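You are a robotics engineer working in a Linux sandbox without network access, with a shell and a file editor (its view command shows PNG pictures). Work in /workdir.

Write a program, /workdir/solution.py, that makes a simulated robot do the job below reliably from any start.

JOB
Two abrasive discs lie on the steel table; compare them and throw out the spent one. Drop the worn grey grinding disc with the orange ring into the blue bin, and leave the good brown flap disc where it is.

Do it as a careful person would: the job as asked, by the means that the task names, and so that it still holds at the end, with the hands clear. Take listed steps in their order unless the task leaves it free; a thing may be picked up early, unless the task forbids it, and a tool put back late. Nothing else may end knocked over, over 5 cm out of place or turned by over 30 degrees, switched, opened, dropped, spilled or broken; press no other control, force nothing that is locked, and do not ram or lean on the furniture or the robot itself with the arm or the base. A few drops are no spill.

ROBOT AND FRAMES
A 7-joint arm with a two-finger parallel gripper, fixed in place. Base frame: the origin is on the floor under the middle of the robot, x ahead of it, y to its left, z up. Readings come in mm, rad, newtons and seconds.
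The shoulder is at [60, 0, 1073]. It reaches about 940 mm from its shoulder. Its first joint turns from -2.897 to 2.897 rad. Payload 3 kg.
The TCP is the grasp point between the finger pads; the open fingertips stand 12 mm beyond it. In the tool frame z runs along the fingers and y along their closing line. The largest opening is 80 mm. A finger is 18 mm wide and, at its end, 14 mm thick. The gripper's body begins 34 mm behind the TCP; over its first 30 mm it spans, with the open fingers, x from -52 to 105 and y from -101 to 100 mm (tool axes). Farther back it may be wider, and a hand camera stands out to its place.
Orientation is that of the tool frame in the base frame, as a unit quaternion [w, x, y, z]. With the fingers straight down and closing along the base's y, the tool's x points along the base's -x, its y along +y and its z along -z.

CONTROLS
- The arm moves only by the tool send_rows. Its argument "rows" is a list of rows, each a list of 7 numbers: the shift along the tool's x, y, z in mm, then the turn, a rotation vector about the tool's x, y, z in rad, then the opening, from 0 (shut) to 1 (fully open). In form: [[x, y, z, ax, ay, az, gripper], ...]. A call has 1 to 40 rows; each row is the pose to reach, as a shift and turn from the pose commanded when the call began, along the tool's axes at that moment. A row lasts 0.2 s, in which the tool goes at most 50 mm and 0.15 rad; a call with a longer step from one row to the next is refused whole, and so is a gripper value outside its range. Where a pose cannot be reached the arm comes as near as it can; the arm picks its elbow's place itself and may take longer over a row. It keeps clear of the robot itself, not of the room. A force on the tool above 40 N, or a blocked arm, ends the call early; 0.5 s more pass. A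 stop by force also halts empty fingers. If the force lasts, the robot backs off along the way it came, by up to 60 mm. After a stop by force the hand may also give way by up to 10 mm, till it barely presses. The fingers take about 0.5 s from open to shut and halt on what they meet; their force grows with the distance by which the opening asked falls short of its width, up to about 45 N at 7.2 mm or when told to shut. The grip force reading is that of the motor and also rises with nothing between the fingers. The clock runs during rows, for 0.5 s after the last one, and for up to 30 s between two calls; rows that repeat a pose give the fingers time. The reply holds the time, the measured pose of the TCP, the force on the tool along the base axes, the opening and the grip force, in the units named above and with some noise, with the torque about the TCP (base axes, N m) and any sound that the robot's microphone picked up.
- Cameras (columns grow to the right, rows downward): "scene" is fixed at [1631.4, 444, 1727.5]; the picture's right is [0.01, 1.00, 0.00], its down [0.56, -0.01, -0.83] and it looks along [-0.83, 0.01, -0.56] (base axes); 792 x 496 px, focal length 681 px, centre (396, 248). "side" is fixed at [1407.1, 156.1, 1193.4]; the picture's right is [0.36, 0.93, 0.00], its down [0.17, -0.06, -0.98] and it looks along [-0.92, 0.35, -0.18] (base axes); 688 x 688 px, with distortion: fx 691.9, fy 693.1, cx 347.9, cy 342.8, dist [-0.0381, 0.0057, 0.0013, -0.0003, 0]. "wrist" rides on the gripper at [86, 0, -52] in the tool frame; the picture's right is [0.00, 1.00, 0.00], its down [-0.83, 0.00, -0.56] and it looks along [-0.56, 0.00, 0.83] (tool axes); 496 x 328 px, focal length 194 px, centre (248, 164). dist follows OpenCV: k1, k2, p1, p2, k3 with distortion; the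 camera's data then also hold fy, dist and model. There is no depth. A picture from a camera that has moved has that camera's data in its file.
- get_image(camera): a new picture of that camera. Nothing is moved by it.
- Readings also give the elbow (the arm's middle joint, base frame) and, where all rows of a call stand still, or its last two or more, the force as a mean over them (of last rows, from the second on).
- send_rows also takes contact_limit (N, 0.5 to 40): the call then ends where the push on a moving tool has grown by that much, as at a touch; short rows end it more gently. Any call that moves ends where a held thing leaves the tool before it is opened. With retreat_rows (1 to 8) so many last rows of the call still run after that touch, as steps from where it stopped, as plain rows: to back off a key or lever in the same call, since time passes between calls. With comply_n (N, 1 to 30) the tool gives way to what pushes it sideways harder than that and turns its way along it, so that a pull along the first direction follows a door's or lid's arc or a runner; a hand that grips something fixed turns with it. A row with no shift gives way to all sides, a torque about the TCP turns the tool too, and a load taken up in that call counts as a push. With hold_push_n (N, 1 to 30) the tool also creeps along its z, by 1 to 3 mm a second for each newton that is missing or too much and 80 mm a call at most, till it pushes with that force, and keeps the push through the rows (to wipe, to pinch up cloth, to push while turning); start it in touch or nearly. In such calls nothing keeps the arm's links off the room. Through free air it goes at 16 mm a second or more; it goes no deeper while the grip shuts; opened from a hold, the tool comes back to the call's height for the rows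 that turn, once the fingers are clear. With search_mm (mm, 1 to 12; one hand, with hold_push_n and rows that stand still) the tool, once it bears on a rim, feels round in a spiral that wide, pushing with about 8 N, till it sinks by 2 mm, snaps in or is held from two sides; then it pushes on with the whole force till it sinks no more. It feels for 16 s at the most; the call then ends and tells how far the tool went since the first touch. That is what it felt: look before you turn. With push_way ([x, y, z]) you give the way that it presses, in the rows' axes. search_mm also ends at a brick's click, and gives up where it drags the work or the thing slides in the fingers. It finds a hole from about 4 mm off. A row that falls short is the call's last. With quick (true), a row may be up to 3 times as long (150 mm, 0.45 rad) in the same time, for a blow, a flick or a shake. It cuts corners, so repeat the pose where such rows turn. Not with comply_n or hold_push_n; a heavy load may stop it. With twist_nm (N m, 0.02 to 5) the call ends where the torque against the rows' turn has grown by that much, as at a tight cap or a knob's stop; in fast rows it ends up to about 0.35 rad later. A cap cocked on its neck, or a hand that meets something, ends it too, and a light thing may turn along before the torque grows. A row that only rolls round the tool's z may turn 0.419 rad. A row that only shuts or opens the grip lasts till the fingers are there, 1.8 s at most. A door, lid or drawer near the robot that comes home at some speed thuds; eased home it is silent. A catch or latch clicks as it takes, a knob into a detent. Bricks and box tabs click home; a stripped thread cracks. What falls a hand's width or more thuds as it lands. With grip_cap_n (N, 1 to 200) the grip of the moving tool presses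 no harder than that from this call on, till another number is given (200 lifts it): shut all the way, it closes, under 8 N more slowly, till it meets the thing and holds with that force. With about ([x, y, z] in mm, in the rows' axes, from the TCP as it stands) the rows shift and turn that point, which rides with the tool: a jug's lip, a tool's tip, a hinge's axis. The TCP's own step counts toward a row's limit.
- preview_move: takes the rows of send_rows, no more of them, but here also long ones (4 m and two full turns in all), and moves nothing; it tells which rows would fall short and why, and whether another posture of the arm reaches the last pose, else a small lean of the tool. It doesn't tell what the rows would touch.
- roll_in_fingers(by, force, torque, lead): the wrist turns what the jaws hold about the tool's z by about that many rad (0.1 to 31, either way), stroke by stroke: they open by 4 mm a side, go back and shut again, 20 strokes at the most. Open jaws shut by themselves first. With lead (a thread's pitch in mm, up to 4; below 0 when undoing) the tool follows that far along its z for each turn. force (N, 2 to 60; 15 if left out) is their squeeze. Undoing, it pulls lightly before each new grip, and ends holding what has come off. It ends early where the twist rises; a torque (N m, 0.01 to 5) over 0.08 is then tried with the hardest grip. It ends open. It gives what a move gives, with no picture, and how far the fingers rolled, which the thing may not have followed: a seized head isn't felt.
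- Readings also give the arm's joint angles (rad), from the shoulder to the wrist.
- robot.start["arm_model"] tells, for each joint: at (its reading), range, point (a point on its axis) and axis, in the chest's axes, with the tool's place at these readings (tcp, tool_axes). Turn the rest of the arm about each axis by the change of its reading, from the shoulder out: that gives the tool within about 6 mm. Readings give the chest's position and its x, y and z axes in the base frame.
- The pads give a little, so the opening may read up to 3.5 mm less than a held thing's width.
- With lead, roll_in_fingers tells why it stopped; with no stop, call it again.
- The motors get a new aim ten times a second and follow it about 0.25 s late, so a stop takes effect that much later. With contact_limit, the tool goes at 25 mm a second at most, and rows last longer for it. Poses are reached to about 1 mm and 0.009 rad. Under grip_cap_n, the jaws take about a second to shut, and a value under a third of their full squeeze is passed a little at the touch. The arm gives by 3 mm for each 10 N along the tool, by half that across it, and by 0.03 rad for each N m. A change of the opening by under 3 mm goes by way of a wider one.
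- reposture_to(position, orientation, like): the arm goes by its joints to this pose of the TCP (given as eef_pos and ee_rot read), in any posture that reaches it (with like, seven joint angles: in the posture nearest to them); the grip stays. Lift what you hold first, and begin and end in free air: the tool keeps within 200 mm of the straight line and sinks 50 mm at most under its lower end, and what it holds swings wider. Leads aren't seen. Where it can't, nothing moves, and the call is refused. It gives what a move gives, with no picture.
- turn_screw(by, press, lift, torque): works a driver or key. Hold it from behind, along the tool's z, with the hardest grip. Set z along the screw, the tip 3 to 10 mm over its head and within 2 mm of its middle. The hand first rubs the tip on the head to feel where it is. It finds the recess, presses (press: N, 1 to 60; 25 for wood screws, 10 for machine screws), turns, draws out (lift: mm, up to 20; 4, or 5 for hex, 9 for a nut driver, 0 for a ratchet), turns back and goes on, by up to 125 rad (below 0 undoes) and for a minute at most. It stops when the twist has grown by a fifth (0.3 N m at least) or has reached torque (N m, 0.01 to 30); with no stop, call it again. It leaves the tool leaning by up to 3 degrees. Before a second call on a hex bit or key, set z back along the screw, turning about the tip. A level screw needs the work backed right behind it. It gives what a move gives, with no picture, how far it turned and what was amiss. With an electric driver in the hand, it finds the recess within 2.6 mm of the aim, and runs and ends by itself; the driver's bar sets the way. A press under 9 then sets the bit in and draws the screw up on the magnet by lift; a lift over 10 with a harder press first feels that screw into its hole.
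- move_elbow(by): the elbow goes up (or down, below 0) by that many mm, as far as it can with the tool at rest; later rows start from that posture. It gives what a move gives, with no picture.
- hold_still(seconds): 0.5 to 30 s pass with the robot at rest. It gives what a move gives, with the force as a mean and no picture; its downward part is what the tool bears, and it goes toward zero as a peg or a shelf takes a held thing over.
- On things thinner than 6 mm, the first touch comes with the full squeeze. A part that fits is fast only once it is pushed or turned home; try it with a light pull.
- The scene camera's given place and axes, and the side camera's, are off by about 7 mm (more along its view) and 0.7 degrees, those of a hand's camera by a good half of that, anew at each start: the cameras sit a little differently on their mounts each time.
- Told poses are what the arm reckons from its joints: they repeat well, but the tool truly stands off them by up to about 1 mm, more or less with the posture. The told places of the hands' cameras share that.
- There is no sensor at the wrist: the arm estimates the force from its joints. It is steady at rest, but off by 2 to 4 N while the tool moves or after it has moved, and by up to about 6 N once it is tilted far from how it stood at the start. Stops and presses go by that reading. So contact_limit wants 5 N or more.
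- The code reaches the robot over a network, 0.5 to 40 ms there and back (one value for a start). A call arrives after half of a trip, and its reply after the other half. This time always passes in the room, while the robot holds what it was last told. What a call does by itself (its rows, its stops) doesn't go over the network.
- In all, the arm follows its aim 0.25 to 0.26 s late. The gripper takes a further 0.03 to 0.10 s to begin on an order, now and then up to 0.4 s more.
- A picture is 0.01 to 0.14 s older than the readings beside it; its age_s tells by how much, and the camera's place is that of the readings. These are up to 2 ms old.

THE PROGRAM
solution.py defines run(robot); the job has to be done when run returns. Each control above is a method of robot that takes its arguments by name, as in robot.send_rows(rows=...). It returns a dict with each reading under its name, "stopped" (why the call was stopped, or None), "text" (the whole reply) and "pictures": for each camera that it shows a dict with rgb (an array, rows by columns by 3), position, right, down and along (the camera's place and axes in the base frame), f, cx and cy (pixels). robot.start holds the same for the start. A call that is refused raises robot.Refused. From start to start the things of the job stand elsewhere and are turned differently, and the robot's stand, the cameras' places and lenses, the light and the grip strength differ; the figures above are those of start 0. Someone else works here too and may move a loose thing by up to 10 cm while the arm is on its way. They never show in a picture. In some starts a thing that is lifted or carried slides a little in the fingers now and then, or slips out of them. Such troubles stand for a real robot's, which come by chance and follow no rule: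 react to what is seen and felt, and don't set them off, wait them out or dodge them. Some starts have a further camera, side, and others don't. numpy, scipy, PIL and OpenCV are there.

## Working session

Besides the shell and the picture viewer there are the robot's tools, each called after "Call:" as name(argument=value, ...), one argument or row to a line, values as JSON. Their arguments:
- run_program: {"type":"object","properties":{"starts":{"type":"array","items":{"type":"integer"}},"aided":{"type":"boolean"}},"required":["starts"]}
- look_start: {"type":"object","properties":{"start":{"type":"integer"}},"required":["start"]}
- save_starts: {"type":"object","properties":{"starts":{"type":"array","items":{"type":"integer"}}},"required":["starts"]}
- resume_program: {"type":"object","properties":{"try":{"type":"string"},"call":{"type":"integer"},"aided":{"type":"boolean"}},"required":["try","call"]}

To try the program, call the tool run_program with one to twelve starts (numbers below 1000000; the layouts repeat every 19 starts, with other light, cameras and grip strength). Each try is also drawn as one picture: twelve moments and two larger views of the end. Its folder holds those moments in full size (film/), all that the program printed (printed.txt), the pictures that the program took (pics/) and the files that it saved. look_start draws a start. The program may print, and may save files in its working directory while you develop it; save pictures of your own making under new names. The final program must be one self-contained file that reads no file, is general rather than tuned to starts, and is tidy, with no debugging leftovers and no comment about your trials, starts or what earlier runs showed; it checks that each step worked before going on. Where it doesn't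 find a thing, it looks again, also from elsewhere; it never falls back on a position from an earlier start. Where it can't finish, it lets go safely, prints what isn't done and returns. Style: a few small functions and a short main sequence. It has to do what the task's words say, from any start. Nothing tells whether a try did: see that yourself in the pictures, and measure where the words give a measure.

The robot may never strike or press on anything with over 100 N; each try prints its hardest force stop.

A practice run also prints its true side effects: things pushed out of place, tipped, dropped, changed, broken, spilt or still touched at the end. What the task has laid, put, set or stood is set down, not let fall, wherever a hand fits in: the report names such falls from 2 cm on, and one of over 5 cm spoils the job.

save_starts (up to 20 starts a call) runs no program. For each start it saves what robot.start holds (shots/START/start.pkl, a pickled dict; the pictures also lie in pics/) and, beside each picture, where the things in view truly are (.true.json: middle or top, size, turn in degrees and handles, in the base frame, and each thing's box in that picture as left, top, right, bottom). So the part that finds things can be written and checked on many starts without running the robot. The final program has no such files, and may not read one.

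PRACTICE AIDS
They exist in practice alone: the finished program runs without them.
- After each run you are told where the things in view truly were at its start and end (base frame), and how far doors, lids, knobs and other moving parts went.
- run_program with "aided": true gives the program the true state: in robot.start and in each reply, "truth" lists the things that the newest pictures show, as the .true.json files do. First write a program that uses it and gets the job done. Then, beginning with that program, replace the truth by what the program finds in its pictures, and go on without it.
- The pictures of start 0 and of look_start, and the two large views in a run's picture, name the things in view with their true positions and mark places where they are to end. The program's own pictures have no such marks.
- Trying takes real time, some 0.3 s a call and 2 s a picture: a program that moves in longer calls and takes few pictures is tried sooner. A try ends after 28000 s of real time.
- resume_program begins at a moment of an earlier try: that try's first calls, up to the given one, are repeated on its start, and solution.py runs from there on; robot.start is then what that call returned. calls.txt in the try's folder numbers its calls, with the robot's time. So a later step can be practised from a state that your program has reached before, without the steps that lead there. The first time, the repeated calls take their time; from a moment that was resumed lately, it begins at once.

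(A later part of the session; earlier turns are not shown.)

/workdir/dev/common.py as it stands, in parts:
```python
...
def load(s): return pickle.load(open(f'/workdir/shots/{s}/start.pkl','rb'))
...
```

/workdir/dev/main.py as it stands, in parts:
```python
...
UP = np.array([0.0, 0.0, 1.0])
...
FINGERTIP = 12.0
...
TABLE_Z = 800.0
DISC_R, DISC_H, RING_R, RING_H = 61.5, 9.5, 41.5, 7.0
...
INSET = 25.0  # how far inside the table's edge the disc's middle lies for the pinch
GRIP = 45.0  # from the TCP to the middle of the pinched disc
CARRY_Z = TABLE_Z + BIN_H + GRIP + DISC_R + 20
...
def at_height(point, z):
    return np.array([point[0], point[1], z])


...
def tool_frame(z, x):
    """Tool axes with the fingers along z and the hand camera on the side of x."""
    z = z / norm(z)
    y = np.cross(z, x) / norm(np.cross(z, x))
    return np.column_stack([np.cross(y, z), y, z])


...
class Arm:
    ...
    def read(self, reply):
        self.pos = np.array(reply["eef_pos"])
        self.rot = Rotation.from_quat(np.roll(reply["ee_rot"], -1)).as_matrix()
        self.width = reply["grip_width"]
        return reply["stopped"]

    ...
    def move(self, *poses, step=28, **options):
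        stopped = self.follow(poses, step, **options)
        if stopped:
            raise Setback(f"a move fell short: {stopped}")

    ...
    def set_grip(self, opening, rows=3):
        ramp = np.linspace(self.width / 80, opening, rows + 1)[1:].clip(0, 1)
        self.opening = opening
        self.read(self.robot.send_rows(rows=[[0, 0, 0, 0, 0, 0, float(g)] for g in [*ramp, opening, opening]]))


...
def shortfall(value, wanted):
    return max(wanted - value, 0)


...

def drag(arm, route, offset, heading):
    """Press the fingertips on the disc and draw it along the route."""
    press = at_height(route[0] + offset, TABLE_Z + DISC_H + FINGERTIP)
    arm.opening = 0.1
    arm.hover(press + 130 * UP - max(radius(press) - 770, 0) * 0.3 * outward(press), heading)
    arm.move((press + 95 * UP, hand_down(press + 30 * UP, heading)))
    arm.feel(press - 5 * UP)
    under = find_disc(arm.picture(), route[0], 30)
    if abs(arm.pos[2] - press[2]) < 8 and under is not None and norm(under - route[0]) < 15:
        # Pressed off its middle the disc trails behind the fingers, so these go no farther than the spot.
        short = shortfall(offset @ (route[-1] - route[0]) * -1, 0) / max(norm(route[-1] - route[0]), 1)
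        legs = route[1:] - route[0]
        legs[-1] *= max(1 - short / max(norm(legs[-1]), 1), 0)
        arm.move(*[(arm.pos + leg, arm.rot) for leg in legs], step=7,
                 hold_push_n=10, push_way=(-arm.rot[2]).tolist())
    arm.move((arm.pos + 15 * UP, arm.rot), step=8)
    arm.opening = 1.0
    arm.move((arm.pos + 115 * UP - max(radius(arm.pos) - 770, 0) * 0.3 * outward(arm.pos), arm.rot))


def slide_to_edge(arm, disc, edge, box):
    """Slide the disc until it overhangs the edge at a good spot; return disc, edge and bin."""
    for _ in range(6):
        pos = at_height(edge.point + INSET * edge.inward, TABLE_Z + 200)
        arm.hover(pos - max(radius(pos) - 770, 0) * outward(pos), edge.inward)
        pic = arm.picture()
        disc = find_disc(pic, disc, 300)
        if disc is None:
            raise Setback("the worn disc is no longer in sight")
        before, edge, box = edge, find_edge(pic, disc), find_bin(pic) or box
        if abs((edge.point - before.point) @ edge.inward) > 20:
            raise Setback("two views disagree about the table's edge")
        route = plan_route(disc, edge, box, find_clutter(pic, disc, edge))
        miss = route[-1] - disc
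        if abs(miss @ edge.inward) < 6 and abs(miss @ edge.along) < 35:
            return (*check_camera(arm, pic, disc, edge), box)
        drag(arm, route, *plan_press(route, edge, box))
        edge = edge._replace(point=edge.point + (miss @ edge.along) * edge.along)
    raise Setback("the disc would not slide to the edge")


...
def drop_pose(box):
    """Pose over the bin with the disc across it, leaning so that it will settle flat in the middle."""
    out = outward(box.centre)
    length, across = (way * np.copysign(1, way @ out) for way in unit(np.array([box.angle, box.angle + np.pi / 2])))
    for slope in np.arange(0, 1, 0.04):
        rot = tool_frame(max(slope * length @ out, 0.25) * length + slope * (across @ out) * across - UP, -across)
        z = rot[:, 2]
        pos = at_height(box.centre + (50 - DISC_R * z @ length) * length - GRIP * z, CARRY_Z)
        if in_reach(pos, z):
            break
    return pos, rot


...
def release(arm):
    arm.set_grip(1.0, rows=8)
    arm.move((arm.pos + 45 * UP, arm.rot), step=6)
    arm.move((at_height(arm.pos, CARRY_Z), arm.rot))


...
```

```bash
cd /workdir; head -c 14000 runs/006_start0/log.txt; ls runs/006_start0/pics | head -80
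```

```text
1 get_image {'camera': 'scene'} g<picture<survey [('worn', [354.0, 733.0, 805.0], 15.0, 0), ('offc', [788.0, 335.0, 862.0], -107.0, 0), ('four', [716.0, 680.0, 803.0], -91.0, 0)]
2 get_image {'camera': 'side'} g<picture<survey [('worn', [354.0, 733.0, 805.0], 15.0, 0), ('offc', [788.0, 335.0, 862.0], -107.0, 0), ('four', [716.0, 680.0, 803.0], -91.0, 0)]
       find_bin 0.1s Bin(centre=([775. , 349.1, 800. ]), angle=(2.832721226853011))
       best_ring 0.4s (([326.5, 761.5, 807. ]), (0.04810195))
       best_ring 0.0s (([328. , 761.5, 807. ]), (0.051069614))
       best_ring 0.3s (([362.5, 719.5, 807. ]), (0.037255563))
       best_ring 0.0s (([361.5, 720. , 807. ]), (0.039276052))
3 reposture_to g<reposture<overview t 2.9 p [218.7, 452.8, 1130.1] F [1.7, -1.9, -1.3] w 80.0 q [1.21, -0.24, 0.03, 2.19, 0.0, 1.2, -0.01] 
4 get_image {'camera': 'wrist'} g<picture<overview [('worn', [354.0, 733.0, 805.0], 15.0, 0), ('offc', [788.0, 335.0, 862.0], -107.0, 0), ('four', [716.0, 680.0, 803.0], -91.0, 0)]
       find_bin 0.1s None
       best_ring 0.3s (([356.5, 731.5, 807. ]), (0.054549348))
       best_ring 0.0s (([358., 733., 807.]), (0.05966045))
       find_edge 0.3s Edge(inward=([0.7, 0.7, 0. ]), along=([-0.7,  0.7,  0. ]), point=([283. , 656.7, 800. ]), extent=([-225.6,  225.6]))
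5 send_rows g<follow<move t 6.4 p [300.8, 673.9, 999.1] F [-1.2, -1.6, -0.3] w 80.0 q [1.2, 0.59, 0.04, 1.41, -0.01, 1.15, 0.45] 
6 get_image {'camera': 'wrist'} g<picture<slide_to_edge [('worn', [354.0, 733.0, 805.0], 15.0, 0), ('offc', [788.0, 335.0, 862.0], -107.0, 0), ('four', [716.0, 680.0, 803.0], -91.0, 0)]
       best_ring 0.0s (([356.5, 731.5, 807. ]), (0.09194488))
       best_ring 0.0s (([358.5, 733. , 807. ]), (0.10344847))
       find_edge 0.3s Edge(inward=([0.7, 0.7, 0. ]), along=([-0.7,  0.7,  0. ]), point=([284.8, 658.2, 800. ]), extent=([-225.6,  225.6]))
       find_bin 0.0s None
       find_clutter 0.0s 356
       plan_route 0.0s [[358.5 733.  807. ] [358.5 733.  807. ] [302.4 676.  807. ]]
       plan_press 0.2s (([0., 0., 0.]), ([0.7, 0.7, 0. ]))
7 send_rows g<follow<move t 8.5 p [356.0, 727.3, 952.3] F [0.9, -2.2, -0.8] w 8.0 q [1.17, 0.91, 0.03, 0.99, -0.03, 1.2, 0.4] 
8 send_rows g<follow<move t 9.7 p [358.5, 733.6, 916.5] F [0.5, -0.8, -1.9] w 8.0 q [1.17, 0.97, 0.03, 0.98, -0.03, 1.15, 0.39] 
9 send_rows g<follow<feel t 15.6 p [358.3, 733.1, 822.8] F [-0.5, -1.8, 0.0] w 8.0 q [1.17, 1.1, 0.03, 0.98, -0.04, 1.01, 0.4] STOP stopped in row 27: the force on the tool changed by as much as was asked; the commanded pose now lies on the row's line, as far along as the tool got
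      TEXT ["stopped in row 27: the force on the tool changed by as much as was asked; the commanded pose now lies on the row's line, as far along as the tool got"]
10 get_image {'camera': 'wrist'} g<picture<drag [('worn', [354.0, 733.0, 805.0], 15.0, 0), ('offc', [788.0, 335.0, 862.0], -107.0, 0), ('four', [716.0, 680.0, 803.0], -91.0, 0)]
       best_ring 0.0s (([357. , 731.5, 807. ]), (0.088502966))
       best_ring 0.0s (([355.5, 732.5, 807. ]), (0.10086271))
11 send_rows g<follow<move t 19.0 p [305.1, 678.7, 822.5] F [3.2, 1.6, 10.5] w 8.0 q [1.2, 0.82, 0.04, 1.51, -0.05, 0.76, 0.45] 
12 send_rows g<follow<move t 20.2 p [302.7, 677.0, 829.4] F [1.0, -1.1, -1.4] w 8.0 q [1.19, 0.8, 0.04, 1.52, -0.04, 0.77, 0.45] 
13 send_rows g<follow<move t 21.9 p [302.3, 676.5, 944.7] F [0.1, -1.4, -2.1] w 80.0 q [1.18, 0.62, 0.06, 1.51, -0.04, 0.96, 0.45] 
14 send_rows g<follow<move t 23.1 p [302.4, 675.8, 1000.2] F [0.6, -2.1, -2.6] w 80.0 q [1.18, 0.59, 0.07, 1.4, -0.04, 1.14, 0.46] 
15 get_image {'camera': 'wrist'} g<picture<slide_to_edge [('worn', [298.0, 677.0, 805.0], 15.0, 0), ('offc', [788.0, 335.0, 862.0], -107.0, 0), ('four', [716.0, 680.0, 803.0], -91.0, 0)]
       best_ring 0.0s (([303. , 677.5, 807. ]), (0.10777652))
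       best_ring 0.0s (([303. , 677.5, 807. ]), (0.112023555))
       find_edge 0.3s Edge(inward=([0.7, 0.7, 0. ]), along=([-0.7,  0.7,  0. ]), point=([284.8, 659. , 800. ]), extent=([-229.2,  229.2]))
       find_bin 0.0s None
       find_clutter 0.0s 325
       plan_route 0.0s [[303.  677.5 807. ] [303.  677.5 807. ] [302.3 676.8 807. ]]
16 send_rows g<follow<move t 27.9 p [302.5, 676.3, 999.2] F [1.0, -1.0, -2.0] w 80.0 q [0.98, 0.62, 0.34, 1.39, -0.21, 1.17, -1.03] 
17 get_image {'camera': 'wrist'} g<picture<check_camera [('worn', [298.0, 677.0, 805.0], 15.0, 0), ('offc', [788.0, 335.0, 862.0], -107.0, 0), ('four', [716.0, 680.0, 803.0], -91.0, 0)]
       best_ring 0.0s (([298.5, 682. , 807. ]), (0.10543609))
       best_ring 0.0s (([298. , 681.5, 807. ]), (0.11151937))
       check_camera 0.0s (([298.5, 677. , 807. ]), Edge(inward=([0.7, 0.7, 0. ]), along=([-0.7,  0.7,  0. ]), point=([280.3, 658.5, 800. ]), extent=([-229.2,  229.2])))
18 send_rows g<follow<move t 29.7 p [218.0, 594.9, 1000.0] F [0.1, -1.1, -1.5] w 80.0 q [0.97, 0.29, 0.37, 1.9, -0.12, 0.98, -0.97] 
19 reposture_to g<reposture<pinch t 33.5 p [217.7, 595.0, 914.3] F [-0.3, -1.9, -0.1] w 80.0 q [1.63, 0.45, -0.13, 2.3, -2.37, 1.24, 1.34] 
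20 get_image {'camera': 'wrist'} g<picture<pinch [('worn', [298.0, 677.0, 805.0], 15.0, 0), ('offc', [788.0, 335.0, 862.0], -107.0, 0), ('four', [716.0, 680.0, 803.0], -91.0, 0)]
       best_ring 0.0s (([299. , 677.5, 807. ]), (0.090223104))
       best_ring 0.0s (([300.5, 679.5, 807. ]), (0.09951223))
21 send_rows g<follow<move t 35.4 p [235.1, 613.2, 805.3] F [0.1, -1.4, 1.0] w 44.0 q [1.6, 0.78, -0.12, 2.1, -2.39, 1.32, 1.45] 
22 send_rows g<follow<feel t 38.5 p [267.3, 644.7, 804.5] F [-1.4, -1.5, 0.3] w 44.0 q [1.55, 0.83, -0.13, 1.98, -2.43, 1.25, 1.43] 
23 send_rows g<set_grip<pinch t 40.3 p [267.0, 645.0, 805.0] F [-0.7, -0.4, 2.2] w 9.4 q [1.55, 0.83, -0.13, 1.98, -2.43, 1.25, 1.43] 
      TEXT ['mean force: [-0.92, -0.98, 1.24]']
24 send_rows g<follow<move t 41.6 p [266.9, 644.4, 826.7] F [-0.5, -2.3, -0.6] w 9.4 q [1.55, 0.78, -0.14, 2.01, -2.43, 1.23, 1.41] 
25 send_rows g<follow<move t 46.0 p [323.4, 701.5, 1051.8] F [1.2, -3.2, -2.6] w 9.4 q [0.96, 0.74, 0.42, 1.09, -0.28, 1.36, -1.03] 
26 send_rows g<follow<move t 51.1 p [741.9, 302.6, 1071.9] F [0.2, -1.1, -3.1] w 9.4 q [0.35, 0.7, 0.11, 1.03, -0.08, 1.42, -0.81] 
27 get_image {'camera': 'wrist'} g<picture<view_bin [('worn', [741.0, 303.0, 1026.0], -108.0, 90), ('offc', [788.0, 335.0, 862.0], -107.0, 0), ('four', [716.0, 680.0, 803.0], -91.0, 0), ('plyw', [782.0, 316.0, 813.0], -132.0, 0), ('plyw', [740.0, 366.0, 813.0], -87.0, 0), ('plyw', [848.0, 327.0, 813.0], -95.0, 0)]
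       find_bin 0.1s Bin(centre=([788.7, 335.3, 800. ]), angle=(2.8460635130840117))
       drop_pose 0.0s (([ 810.7,  323.8, 1051.5]), ([[-0.3, -0.9,  0.3],       [-1. ,  0.3,  0. ],       [-0.1, -0.2, -1. ]]))
28 send_rows g<follow<move t 52.8 p [811.1, 324.4, 1051.9] F [0.3, 0.3, -2.7] w 9.4 q [0.38, 0.83, 0.08, 0.95, -0.16, 1.12, -0.81] 
29 get_image {'camera': 'wrist'} g<picture<drop_into_bin [('worn', [823.0, 326.0, 1008.0], -79.0, 76), ('offc', [788.0, 335.0, 862.0], -107.0, 0), ('four', [716.0, 680.0, 803.0], -91.0, 0), ('plyw', [782.0, 316.0, 813.0], -132.0, 0), ('plyw', [848.0, 327.0, 813.0], -95.0, 0), ('plyw', [740.0, 366.0, 813.0], -87.0, 0)]
       find_bin 0.1s Bin(centre=([787.4, 333.2, 800. ]), angle=(-0.29482660461597227))
       lowest_height 0.0s 931.1824451278219
30 send_rows g<follow<feel t 59.5 p [811.0, 323.5, 935.0] F [0.1, -0.6, -2.2] w 9.4 q [0.38, 0.9, 0.07, 1.12, -0.18, 0.88, -0.78] 
31 send_rows g<follow<feel t 60.4 p [810.3, 323.4, 930.8] F [0.3, -0.5, -2.5] w 9.4 q [0.38, 0.9, 0.07, 1.12, -0.18, 0.87, -0.77] 
32 send_rows g<set_grip<release t 63.4 p [810.5, 323.5, 931.3] F [-0.5, -0.8, -0.1] w 80.0 q [0.38, 0.9, 0.07, 1.12, -0.18, 0.87, -0.77] 
      TEXT ['mean force: [-0.35, -0.35, -0.55]']
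33 send_rows g<follow<move t 65.7 p [810.6, 323.5, 976.0] F [-0.4, -2.1, -2.1] w 80.0 q [0.37, 0.86, 0.08, 1.09, -0.17, 0.95, -0.78] 
34 send_rows g<follow<move t 67.0 p [810.6, 323.7, 1051.6] F [0.0, -1.9, -1.6] w 80.0 q [0.38, 0.82, 0.09, 0.96, -0.16, 1.11, -0.8] 
35 send_rows g<follow<move t 68.6 p [747.8, 284.9, 1071.3] F [0.9, -1.5, -1.4] w 80.0 q [0.31, 0.69, 0.13, 1.06, -0.08, 1.4, -0.85] 
36 get_image {'camera': 'wrist'} g<picture<view_bin [('worn', [815.0, 322.0, 865.0], -105.0, 90), ('offc', [788.0, 335.0, 862.0], -107.0, 0), ('four', [716.0, 680.0, 803.0], -91.0, 0), ('plyw', [770.0, 318.0, 813.0], -130.0, 0), ('plyw', [740.0, 366.0, 813.0], -87.0, 0), ('plyw', [848.0, 327.0, 813.0], -95.0, 0)]
       find_bin 0.1s Bin(centre=([789. , 334.8, 800. ]), angle=(2.8543374801296957))
       best_ring 0.0s (([816.5, 413.3, 829. ]), (0.0018319591))
       best_ring 0.0s (([819.5, 411.3, 829. ]), (0.0020807914))
       best_ring 0.0s (([888.5, 326.3, 811. ]), (0.0017784483))
       best_ring 0.0s (([891. , 325.8, 811. ]), (0.0028444268))
       disc_in_bin 0.1s False
37 get_image {'camera': 'scene'} g<picture<survey [('worn', [815.0, 322.0, 865.0], -105.0, 90), ('offc', [788.0, 335.0, 862.0], -107.0, 0), ('four', [716.0, 680.0, 803.0], -91.0, 0), ('plyw', [770.0, 318.0, 813.0], -130.0, 0), ('plyw', [740.0, 366.0, 813.0], -87.0, 0), ('plyw', [848.0, 327.0, 813.0], -95.0, 0)]
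38 get_image {'camera': 'side'} g<picture<survey [('worn', [815.0, 322.0, 865.0], -105.0, 90), ('offc', [788.0, 335.0, 862.0], -107.0, 0), ('four', [716.0, 680.0, 803.0], -91.0, 0), ('plyw', [770.0, 318.0, 813.0], -130.0, 0), ('plyw', [740.0, 366.0, 813.0], -87.0, 0), ('plyw', [848.0, 327.0, 813.0], -95.0, 0)]
       find_bin 0.1s Bin(centre=([774.9, 349.1, 800. ]), angle=(2.8337315898967796))
       best_ring 0.4s (([734.5, 323.5, 807. ]), (0.024018792))
       best_ring 0.0s (([736., 324., 807.]), (0.026267545))
       best_ring 0.3s (([656.5, 359.5, 807. ]), (0.01941787))
       best_ring 0.0s (([656., 360., 807.]), (0.021453291))
39 reposture_to g<reposture<overview t 72.1 p [492.4, 207.1, 1130.1] F [-0.2, -2.2, -0.5] w 80.0 q [0.33, -0.25, 0.11, 2.19, 0.03, 1.2, -0.02] 
40 get_image {'camera': 'wrist'} g<picture<overview [('worn', [815.0, 322.0, 865.0], -105.0, 90), ('offc', [788.0, 335.0, 862.0], -107.0, 0), ('four', [716.0, 680.0, 803.0], -91.0, 0), ('plyw', [740.0, 366.0, 813.0], -87.0, 0), ('plyw', [770.0, 318.0, 813.0], -130.0, 0)]
       find_bin 0.1s Bin(centre=([787.5, 333.7, 800. ]), angle=(-0.2709689001770207))
       best_ring 0.4s (([707.5, 665.5, 807. ]), (0.008722417))
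       best_ring 0.0s (([708. , 665.5, 807. ]), (0.008956437))
41 reposture_to g<reposture<overview t 73.4 p [491.8, 210.6, 1130.2] F [1.0, -1.7, -1.0] w 80.0 q [0.41, -0.24, 0.04, 2.18, 0.01, 1.2, -0.01] 
42 get_image {'camera': 'wrist'} g<picture<overview [('worn', [815.0, 322.0, 865.0], -105.0, 90), ('offc', [788.0, 335.0, 862.0], -107.0, 0), ('four', [716.0, 680.0, 803.0], -91.0, 0), ('plyw', [740.0, 366.0, 813.0], -87.0, 0), ('plyw', [770.0, 318.0, 813.0], -130.0, 0)]
       find_bin 0.1s Bin(centre=([788. , 333.4, 800. ]), angle=(-0.27028822664222213))
       best_ring 0.3s (([707.5, 665.5, 807. ]), (0.0072976705))
       best_ring 0.0s (([707.5, 665.5, 807. ]), (0.007266547))
43 send_rows g<follow<move t 76.5 p [748.8, 283.0, 1070.6] F [0.0, -0.7, -1.1] w 80.0 q [0.35, 0.69, 0.07, 1.05, -0.05, 1.4, -0.89] 
44 get_image {'camera': 'wrist'} g<picture<view_bin [('worn', [815.0, 322.0, 865.0], -105.0, 90), ('offc', [788.0, 335.0, 862.0], -107.0, 0), ('four', [716.0, 680.0, 803.0], -91.0, 0), ('plyw', [770.0, 318.0, 813.0], -130.0, 0), ('plyw', [740.0, 366.0, 813.0], -87.0, 0), ('plyw', [848.0, 327.0, 813.0], -95.0, 0)]
       find_bin 0.1s Bin(centre=([788.9, 334.8, 800. ]), angle=(2.853340395983874))
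       best_ring 0.0s (([891.4, 392.3, 829. ]), (0.002486673))
       best_ring 0.0s (([891.9, 390.3, 829. ]), (0.0024981226))
       best_ring 0.0s (([813.4, 347.3, 811. ]), (0.0032724123))
       best_ring 0.0s (([813.4, 347.3, 811. ]), (0.003655229))
       disc_in_bin 0.1s False
45 reposture_to g<reposture<overview t 79.4 p [296.7, 417.6, 1129.8] F [1.4, -1.6, -0.7] w 80.0 q [1.0, -0.24, 0.05, 2.18, 0.01, 1.2, -0.01] 
46 get_image {'camera': 'wrist'} g<picture<overview [('worn', [815.0, 322.0, 865.0], -105.0, 90), ('offc', [788.0, 335.0, 862.0], -107.0, 0), ('four', [716.0, 680.0, 803.0], -91.0, 0)]
       find_bin 0.0s Bin(centre=([789.2, 338.1, 800. ]), angle=(2.8490612887228166))
       best_ring 0.4s (([710.5, 674.5, 807. ]), (0.0061463993))
       best_ring 0.0s (([710.5, 675.5, 807. ]), (0.006563186))
47 reposture_to g<reposture<overview t 82.5 p [534.2, -70.6, 1129.8] F [1.0, -1.1, 0.1] w 80.0 q [-0.19, -0.24, 0.03, 2.19, 0.01, 1.2, -0.01] 
48 get_image {'camera': 'wrist'} g<picture<overview [('worn', [815.0, 322.0, 865.0], -105.0, 90), ('offc', [788.0, 335.0, 862.0], -107.0, 0), ('four', [716.0, 680.0, 803.0], -91.0, 0)]
       find_bin 0.1s Bin(centre=([780.4, 325. , 800. ]), angle=(-0.29103255926905186))
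       best_ring 0.4s (([761.5, 395.5, 807. ]), (0.0026180807))
       best_ring 0.0s (([760.5, 397. , 807. ]), (0.0033729386))
49 reposture_to g<reposture<overview t 86.6 p [19.1, 478.6, 1130.0] F [0.3, -0.9, -1.5] w 80.0 q [1.56, -0.24, 0.09, 2.18, 0.02, 1.2, -0.01] 
50 get_image {'camera': 'wrist'} g<picture<overview [('worn', [815.0, 322.0, 865.0], -105.0, 90), ('offc', [788.0, 335.0, 862.0], -107.0, 0), ('four', [716.0, 680.0, 803.0], -91.0, 0)]
       find_bin 0.0s None
       best_ring 0.4s (([578.5, 833.5, 807. ]), (0.0007137431))
       best_ring 0.0s (([578.5, 834. , 807. ]), (0.0009710379))
51 reposture_to g<reposture<overview t 91.7 p [412.1, -326.3, 1130.1] F [1.4, -0.7, -2.9] w 80.0 q [-0.82, -0.24, 0.07, 2.18, 0.02, 1.2, -0.02] 
52 get_image {'camera': 'wrist'} g<picture<overview [('worn', [815.0, 322.0, 865.0], -105.0, 90), ('offc', [788.0, 335.0, 862.0], -107.0, 0), ('four', [716.0, 680.0, 803.0], -91.0, 0)]
       find_bin 0.0s None
       best_ring 0.4s (([1052.5, -513.5,  807. ]), (0.0016587097))
       best_ring 0.0s (([1053.5, -514.5,  807. ]), (0.0018160368))
53 send_rows g<set_grip<clear_away t 93.6 000_scene.json
000_scene.png
000_side.json
000_side.png
000_wrist.json
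000_wrist.png
001_scene.json
001_scene.png
002_side.json
002_side.png
004_wrist.json
004_wrist.png
007_wrist.json
007_wrist.png
012_wrist.json
012_wrist.png
018_wrist.json
018_wrist.png
021_wrist.json
021_wrist.png
025_wrist.json
025_wrist.png
035_wrist.json
035_wrist.png
037_wrist.json
037_wrist.png
046_wrist.json
046_wrist.png
047_scene.json
047_scene.png
048_side.json
048_side.png
050_wrist.json
050_wrist.png
052_wrist.json
052_wrist.png
055_wrist.json
055_wrist.png
057_wrist.json
057_wrist.png
060_wrist.json
060_wrist.png
062_wrist.json
062_wrist.png
065_wrist.json
065_wrist.png
068_scene.json
068_scene.png
069_side.json
069_side.png
071_wrist.json
071_wrist.png
073_wrist.json
073_wrist.png
076_wrist.json
076_wrist.png
078_wrist.json
078_wrist.png
081_wrist.json
081_wrist.png
083_wrist.json
083_wrist.png
086_wrist.json
086_wrist.png
089_scene.json
089_scene.png
090_side.json
090_side.png
092_wrist.json
092_wrist.png
094_wrist.json
094_wrist.png
097_wrist.json
097_wrist.png
099_wrist.json
099_wrist.png
101_wrist.json
101_wrist.png
104_wrist.json
104_wrist.png
```

View /workdir/runs/006_start0/film.png

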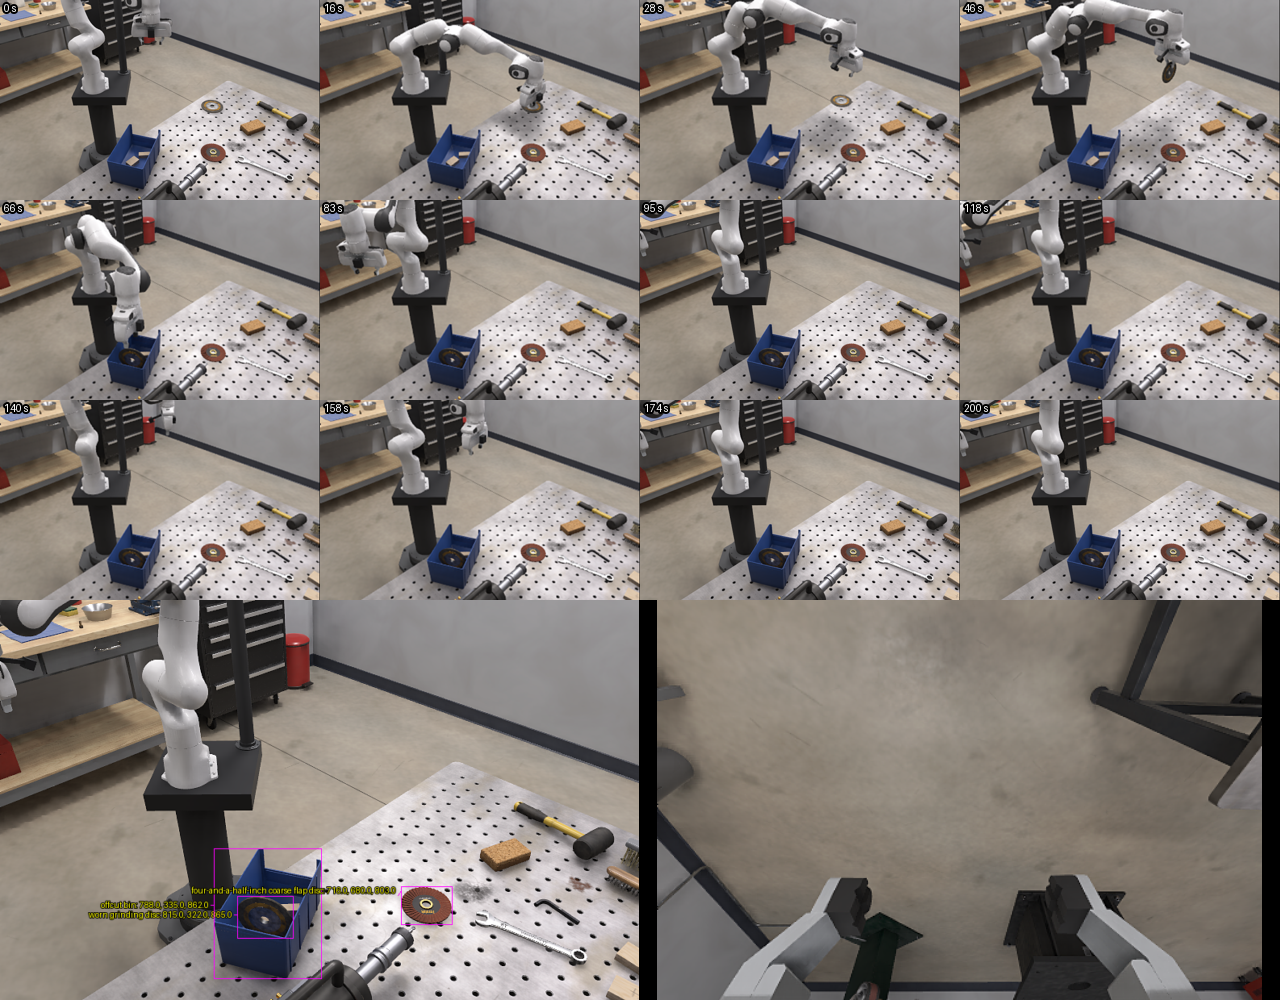

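```bash
cd /workdir; python3 - <<'E'
import cv2,numpy as np
P='runs/006_start0/pics/'
a=cv2.imread(P+'047_scene.png')[280:470,230:420]; a=cv2.resize(a,(656,656),interpolation=cv2.INTER_CUBIC)
ims=[cv2.imread(P+f+'_wrist.png') for f in ('035','037','046','050')]
m=np.vstack([np.hstack(ims[:2]),np.hstack(ims[2:])])
cv2.imwrite('/tmp/m.png',np.hstack([m,a]))
E
```

```text
(no output)
```

View /tmp/m.png

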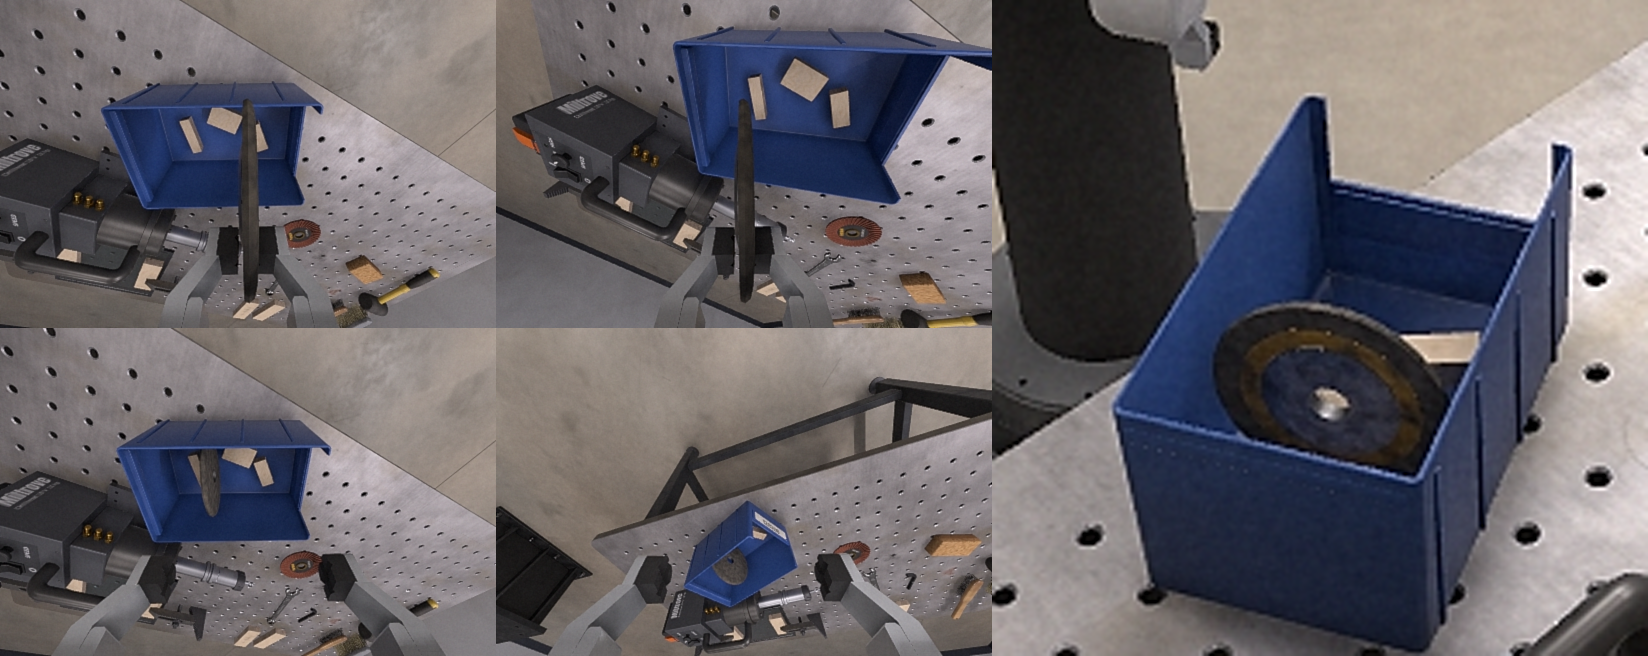

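```bash
cd /workdir; python3 - <<'E'
import json,glob,numpy as np
for s in range(19):
    T={};B=None
    for f in glob.glob(f'shots/{s}/pics/*.true.json'):
        for t in json.load(open(f))['things']:
            if t['name'].startswith('ply'): T[t['name']+str(t['centre'])]=t
            if t['name'].startswith('offc'): B=t
    a=np.radians(B['yaw']);R=np.array([[np.cos(a),np.sin(a)],[-np.sin(a),np.cos(a)]])
    print(s,B['yaw'],[(np.round(R@(np.array(t['centre'])-B['centre'])[:2]).tolist(),(t['yaw']-B['yaw']+180)%360-180,t['size']) for t in T.values()])
E
```

```text
0 -107.0 []
1 101.0 []
2 55.0 []
3 -154.0 []
4 -124.0 []
5 117.0 [([-10.0, 60.0], 12.0, [62.0, 16.0, 18.0]), ([20.0, -0.0], -25.0, [34.0, 50.0, 18.0])]
6 154.0 []
7 -84.0 []
8 -30.0 [([-15.0, -55.0], 20.0, [50.0, 21.0, 18.0])]
9 96.0 []
10 47.0 []
11 87.0 []
12 55.0 []
13 -137.0 []
14 147.0 [([-10.0, 59.0], 12.0, [62.0, 16.0, 18.0]), ([19.0, -1.0], -25.0, [34.0, 50.0, 18.0])]
15 141.0 []
16 -44.0 []
17 73.0 []
18 -124.0 []
```

```bash
cd /workdir; python3 - <<'E'
s=open('dev/main.py').read()
s=s.replace('''        rot = tool_frame(max(slope * length @ out, 0.25) * length + slope * (across @ out) * across - UP, -across)
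        z = rot[:, 2]
        pos = at_height(box.centre + (50 - DISC_R * z @ length) * length - GRIP * z, CARRY_Z)''','''        rot = tool_frame(max(slope * length @ out, 0.38) * length + slope * (across @ out) * across - UP, -across)
        z = rot[:, 2]
        pos = at_height(box.centre + (80 - DISC_R * z @ length) * length - GRIP * z, CARRY_Z)''')
s=s.replace("arm.set_grip(1.0, rows=8)","arm.set_grip(1.0, rows=1)")
s=s.replace('''def drag(arm, route, offset, heading):
    """Press the fingertips on the disc and draw it along the route."""
    press = at_height(route[0] + offset, TABLE_Z + DISC_H + FINGERTIP)
''','''def drag(arm, route, edge, offset, heading):
    """Press the fingertips on the disc and draw it along the route, never pressing beyond the edge."""
    track = route + offset
    track += np.outer(np.maximum(INSET - (track - edge.point) @ edge.inward, 0), edge.inward)
    press = at_height(track[0], TABLE_Z + DISC_H + FINGERTIP)
''')
s=s.replace('''        # Pressed off its middle the disc trails behind the fingers, so these go no farther than the spot.
        short = shortfall(offset @ (route[-1] - route[0]) * -1, 0) / max(norm(route[-1] - route[0]), 1)
        legs = route[1:] - route[0]
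        legs[-1] *= max(1 - short / max(norm(legs[-1]), 1), 0)
        arm.move(*[(arm.pos + leg, arm.rot) for leg in legs], step=7,
''','''        arm.move(*[(at_height(point, arm.pos[2]), arm.rot) for point in track[1:]], step=7,
''')
s=s.replace("drag(arm, route, *plan_press","drag(arm, route, edge, *plan_press")
s=s.replace("for _ in range(6):\n        disc = arm.pos","for _ in range(2):\n        disc = arm.pos")
open('dev/main.py','w').write(s)
E
cat dev/main.py dev/wrap.py > solution.py; grep -n "range(2)" solution.py
```

```text
568:    for _ in range(2):
```

Call:
run_program(
  starts=[1,2,4,6,11,12,15,16],
  aided=true,
)

```text
start 1: the program ran to its end; ended at 85 s after 38 calls; force stops 0; side effects: none; picture: runs/007_start1/film.png
truly, at the start (base frame, mm): worn grinding disc middle [352.0, 774.0, 805.0], turned 137.0 degrees; offcut bin middle [678.0, 329.0, 862.0], turned 101.0 degrees; four-and-a-half-inch coarse flap disc middle [534.0, 746.0, 803.0], turned -51.0 degrees
truly, at the end (base frame, mm): worn grinding disc middle [668.0, 321.0, 821.0], turned 98.0 degrees; offcut bin middle [678.0, 328.0, 862.0], turned 101.0 degrees; four-and-a-half-inch coarse flap disc middle [534.0, 746.0, 803.0], turned -51.0 degrees; plywood offcut middle [688.0, 367.0, 813.0], turned 41.0 degrees; plywood offcut middle [587.0, 289.0, 813.0], turned 92.0 degrees; plywood offcut middle [757.0, 368.0, 813.0], turned 121.0 degrees; drill spindle middle [841.0, 560.0, 862.0], turned to -0.0 degrees (shut 0.0, open 360.0); drill head speed dial middle [1065.0, 316.0, 936.0], turned to -45.0 degrees (shut -45.0, open 45.0); drill tool head middle [1005.0, 382.0, 890.0], turned -133.0 degrees; drill head rocker switch middle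 [1100.0, 348.0, 930.0], turned to -12.0 degrees (shut -12.0, open 12.0)
truly, parts that move: drill spindle turns from 0 (shut) to 360 (open) degrees: -0 at the start, -0 to -0 on the way, -0 at the end; drill head speed dial turns from -45 (shut) to 45 (open) degrees: -45 at the start, -45 to -45 on the way, -45 at the end; drill head rocker switch turns from -12 (shut) to 12 (open) degrees: -12 at the start, -12 to -12 on the way, -12 at the end; pack one catch turns from 0 (shut) to 9 (open) degrees: -0 at the start, -0 to -0 on the way, -0 at the end
The worn disc is in the bin.

start 2: the program ran to its end; ended at 63 s after 35 calls; force stops 0; side effects: none; picture: runs/007_start2/film.png
truly, at the start (base frame, mm): worn grinding disc middle [295.0, 646.0, 805.0], turned 143.0 degrees; offcut bin middle [708.0, 468.0, 862.0], turned 55.0 degrees; four-and-a-half-inch coarse flap disc middle [573.0, 661.0, 803.0], turned 51.0 degrees
truly, at the end (base frame, mm): worn grinding disc middle [708.0, 472.0, 827.0], turned 53.0 degrees; offcut bin middle [709.0, 469.0, 862.0], turned 56.0 degrees; four-and-a-half-inch coarse flap disc middle [573.0, 661.0, 803.0], turned 51.0 degrees; plywood offcut middle [706.0, 491.0, 813.0], turned 24.0 degrees; plywood offcut middle [632.0, 505.0, 813.0], turned 73.0 degrees; drill spindle middle [911.0, 490.0, 862.0], turned to -0.0 degrees (shut 0.0, open 360.0)
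truly, parts that move: drill spindle turns from 0 (shut) to 360 (open) degrees: -0 at the start, -0 to -0 on the way, -0 at the end; drill head speed dial turns from -45 (shut) to 45 (open) degrees: -45 at the start, -45 to -45 on the way, -45 at the end
The worn disc is in the bin.

start 4: the program ran to its end; ended at 89 s after 45 calls; force stops 0; side effects: none; picture: runs/007_start4/film.png
truly, at the start (base frame, mm): worn grinding disc middle [370.0, 825.0, 805.0], turned 134.0 degrees; offcut bin middle [491.0, 600.0, 862.0], turned -124.0 degrees; four-and-a-half-inch coarse flap disc middle [643.0, 700.0, 803.0], turned -135.0 degrees
truly, at the end (base frame, mm): worn grinding disc middle [511.0, 586.0, 827.0], turned 53.0 degrees; offcut bin middle [491.0, 600.0, 862.0], turned -124.0 degrees; four-and-a-half-inch coarse flap disc middle [643.0, 700.0, 803.0], turned -135.0 degrees; plywood offcut middle [467.0, 589.0, 813.0], turned -146.0 degrees; plywood offcut middle [518.0, 590.0, 813.0], turned -122.0 degrees; plywood offcut middle [454.0, 643.0, 813.0], turned -104.0 degrees; sanding block middle [587.0, 870.0, 815.0], turned -65.0 degrees
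truly, parts that move: drill spindle turns from 0 (shut) to 360 (open) degrees: -0 at the start, -0 to -0 on the way, -0 at the end
The worn disc is in the bin.

start 6: the program ran to its end; ended at 97 s after 53 calls; force stops 0; side effects: none; picture: runs/007_start6/film.png
truly, at the start (base frame, mm): worn grinding disc middle [421.0, 652.0, 805.0], turned -51.0 degrees; offcut bin middle [622.0, 418.0, 862.0], turned 154.0 degrees; four-and-a-half-inch coarse flap disc middle [608.0, 665.0, 803.0], turned -135.0 degrees
truly, at the end (base frame, mm): worn grinding disc middle [629.0, 418.0, 827.0], turned 157.0 degrees; offcut bin middle [622.0, 418.0, 862.0], turned 154.0 degrees; four-and-a-half-inch coarse flap disc middle [608.0, 665.0, 803.0], turned -135.0 degrees
truly, parts that move: drill spindle turns from 0 (shut) to 360 (open) degrees: -0 at the start, -0 to -0 on the way, -0 at the end
Starting over: the worn disc is not in sight.
Not done: the worn disc was not seen in the bin.

start 11: the program ran to its end; ended at 66 s after 35 calls; force stops 0; side effects: none; picture: runs/007_start11/film.png
truly, at the start (base frame, mm): worn grinding disc middle [476.0, 582.0, 805.0], turned -20.0 degrees; offcut bin middle [736.0, 463.0, 862.0], turned 87.0 degrees; four-and-a-half-inch coarse flap disc middle [676.0, 733.0, 803.0], turned -118.0 degrees
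truly, at the end (base frame, mm): worn grinding disc middle [699.0, 470.0, 825.0], turned -70.0 degrees; offcut bin middle [736.0, 464.0, 862.0], turned 87.0 degrees; four-and-a-half-inch coarse flap disc middle [676.0, 733.0, 803.0], turned -118.0 degrees; plywood offcut middle [707.0, 423.0, 813.0], turned 56.0 degrees; plywood offcut middle [650.0, 438.0, 813.0], turned 124.0 degrees; drill spindle middle [947.0, 525.0, 862.0], turned to -0.0 degrees (shut 0.0, open 360.0)
truly, parts that move: drill spindle turns from 0 (shut) to 360 (open) degrees: -0 at the start, -0 to -0 on the way, -0 at the end; drill head speed dial turns from -45 (shut) to 45 (open) degrees: -45 at the start, -45 to -45 on the way, -45 at the end; drill head rocker switch turns from -12 (shut) to 12 (open) degrees: -12 at the start, -12 to -12 on the way, -12 at the end
The worn disc is in the bin.

start 12: the program ran to its end; ended at 80 s after 45 calls; force stops 0; side effects: none; picture: runs/007_start12/film.png
truly, at the start (base frame, mm): worn grinding disc middle [362.0, 595.0, 805.0], turned -70.0 degrees; offcut bin middle [654.0, 234.0, 862.0], turned 55.0 degrees; four-and-a-half-inch coarse flap disc middle [573.0, 629.0, 803.0], turned -135.0 degrees
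truly, at the end (base frame, mm): worn grinding disc middle [648.0, 239.0, 827.0], turned -150.0 degrees; offcut bin middle [654.0, 234.0, 862.0], turned 55.0 degrees; four-and-a-half-inch coarse flap disc middle [573.0, 629.0, 803.0], turned -135.0 degrees; plywood offcut middle [659.0, 259.0, 813.0], turned 20.0 degrees; plywood offcut middle [562.0, 273.0, 813.0], turned 67.0 degrees; drill spindle middle [876.0, 454.0, 862.0], turned to -0.0 degrees (shut 0.0, open 360.0)
truly, parts that move: drill spindle turns from 0 (shut) to 360 (open) degrees: -0 at the start, -0 to -0 on the way, -0 at the end; drill head speed dial turns from -45 (shut) to 45 (open) degrees: -45 at the start, -45 to -45 on the way, -45 at the end; drill head rocker switch turns from -12 (shut) to 12 (open) degrees: -12 at the start, -12 to -12 on the way, -12 at the end
The worn disc is in the bin.

start 15: the program ran to its end; ended at 96 s after 52 calls; force stops 0; side effects: none; picture: runs/007_start15/film.png
truly, at the start (base frame, mm): worn grinding disc middle [436.0, 586.0, 805.0], turned 117.0 degrees; offcut bin middle [682.0, 529.0, 862.0], turned 141.0 degrees; four-and-a-half-inch coarse flap disc middle [584.0, 718.0, 803.0], turned -177.0 degrees
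truly, at the end (base frame, mm): worn grinding disc middle [663.0, 513.0, 824.0], turned -22.0 degrees; offcut bin middle [682.0, 529.0, 862.0], turned 141.0 degrees; four-and-a-half-inch coarse flap disc middle [584.0, 718.0, 803.0], turned -177.0 degrees
truly, parts that move: drill spindle turns from 0 (shut) to 360 (open) degrees: -0 at the start, -0 to -0 on the way, -0 at the end; inner clamp nut turns from -150 (shut) to 720 (open) degrees: -141.3 at the start, -141.3 to -141.3 on the way, -141.3 at the end
Starting over: the worn disc is not in sight.
Not done: the worn disc was not seen in the bin.

start 16: the program ran to its end; ended at 88 s after 45 calls; force stops 0; side effects: none; picture: runs/007_start16/film.png
truly, at the start (base frame, mm): worn grinding disc middle [607.0, 576.0, 805.0], turned -29.0 degrees; offcut bin middle [715.0, 448.0, 862.0], turned -44.0 degrees; four-and-a-half-inch coarse flap disc middle [573.0, 771.0, 803.0], turned -135.0 degrees
truly, at the end (base frame, mm): worn grinding disc middle [455.0, 578.0, 862.0], turned -64.0 degrees; offcut bin middle [715.0, 448.0, 862.0], turned -44.0 degrees; four-and-a-half-inch coarse flap disc middle [573.0, 771.0, 803.0], turned -135.0 degrees
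truly, parts that move: drill spindle turns from 0 (shut) to 360 (open) degrees: -0 at the start, -0 to -0 on the way, -0 at the end
Starting over: the disc slipped out of the fingers.
Starting over: the worn disc is not in sight.
Not done: the worn disc was not seen in the bin.
```

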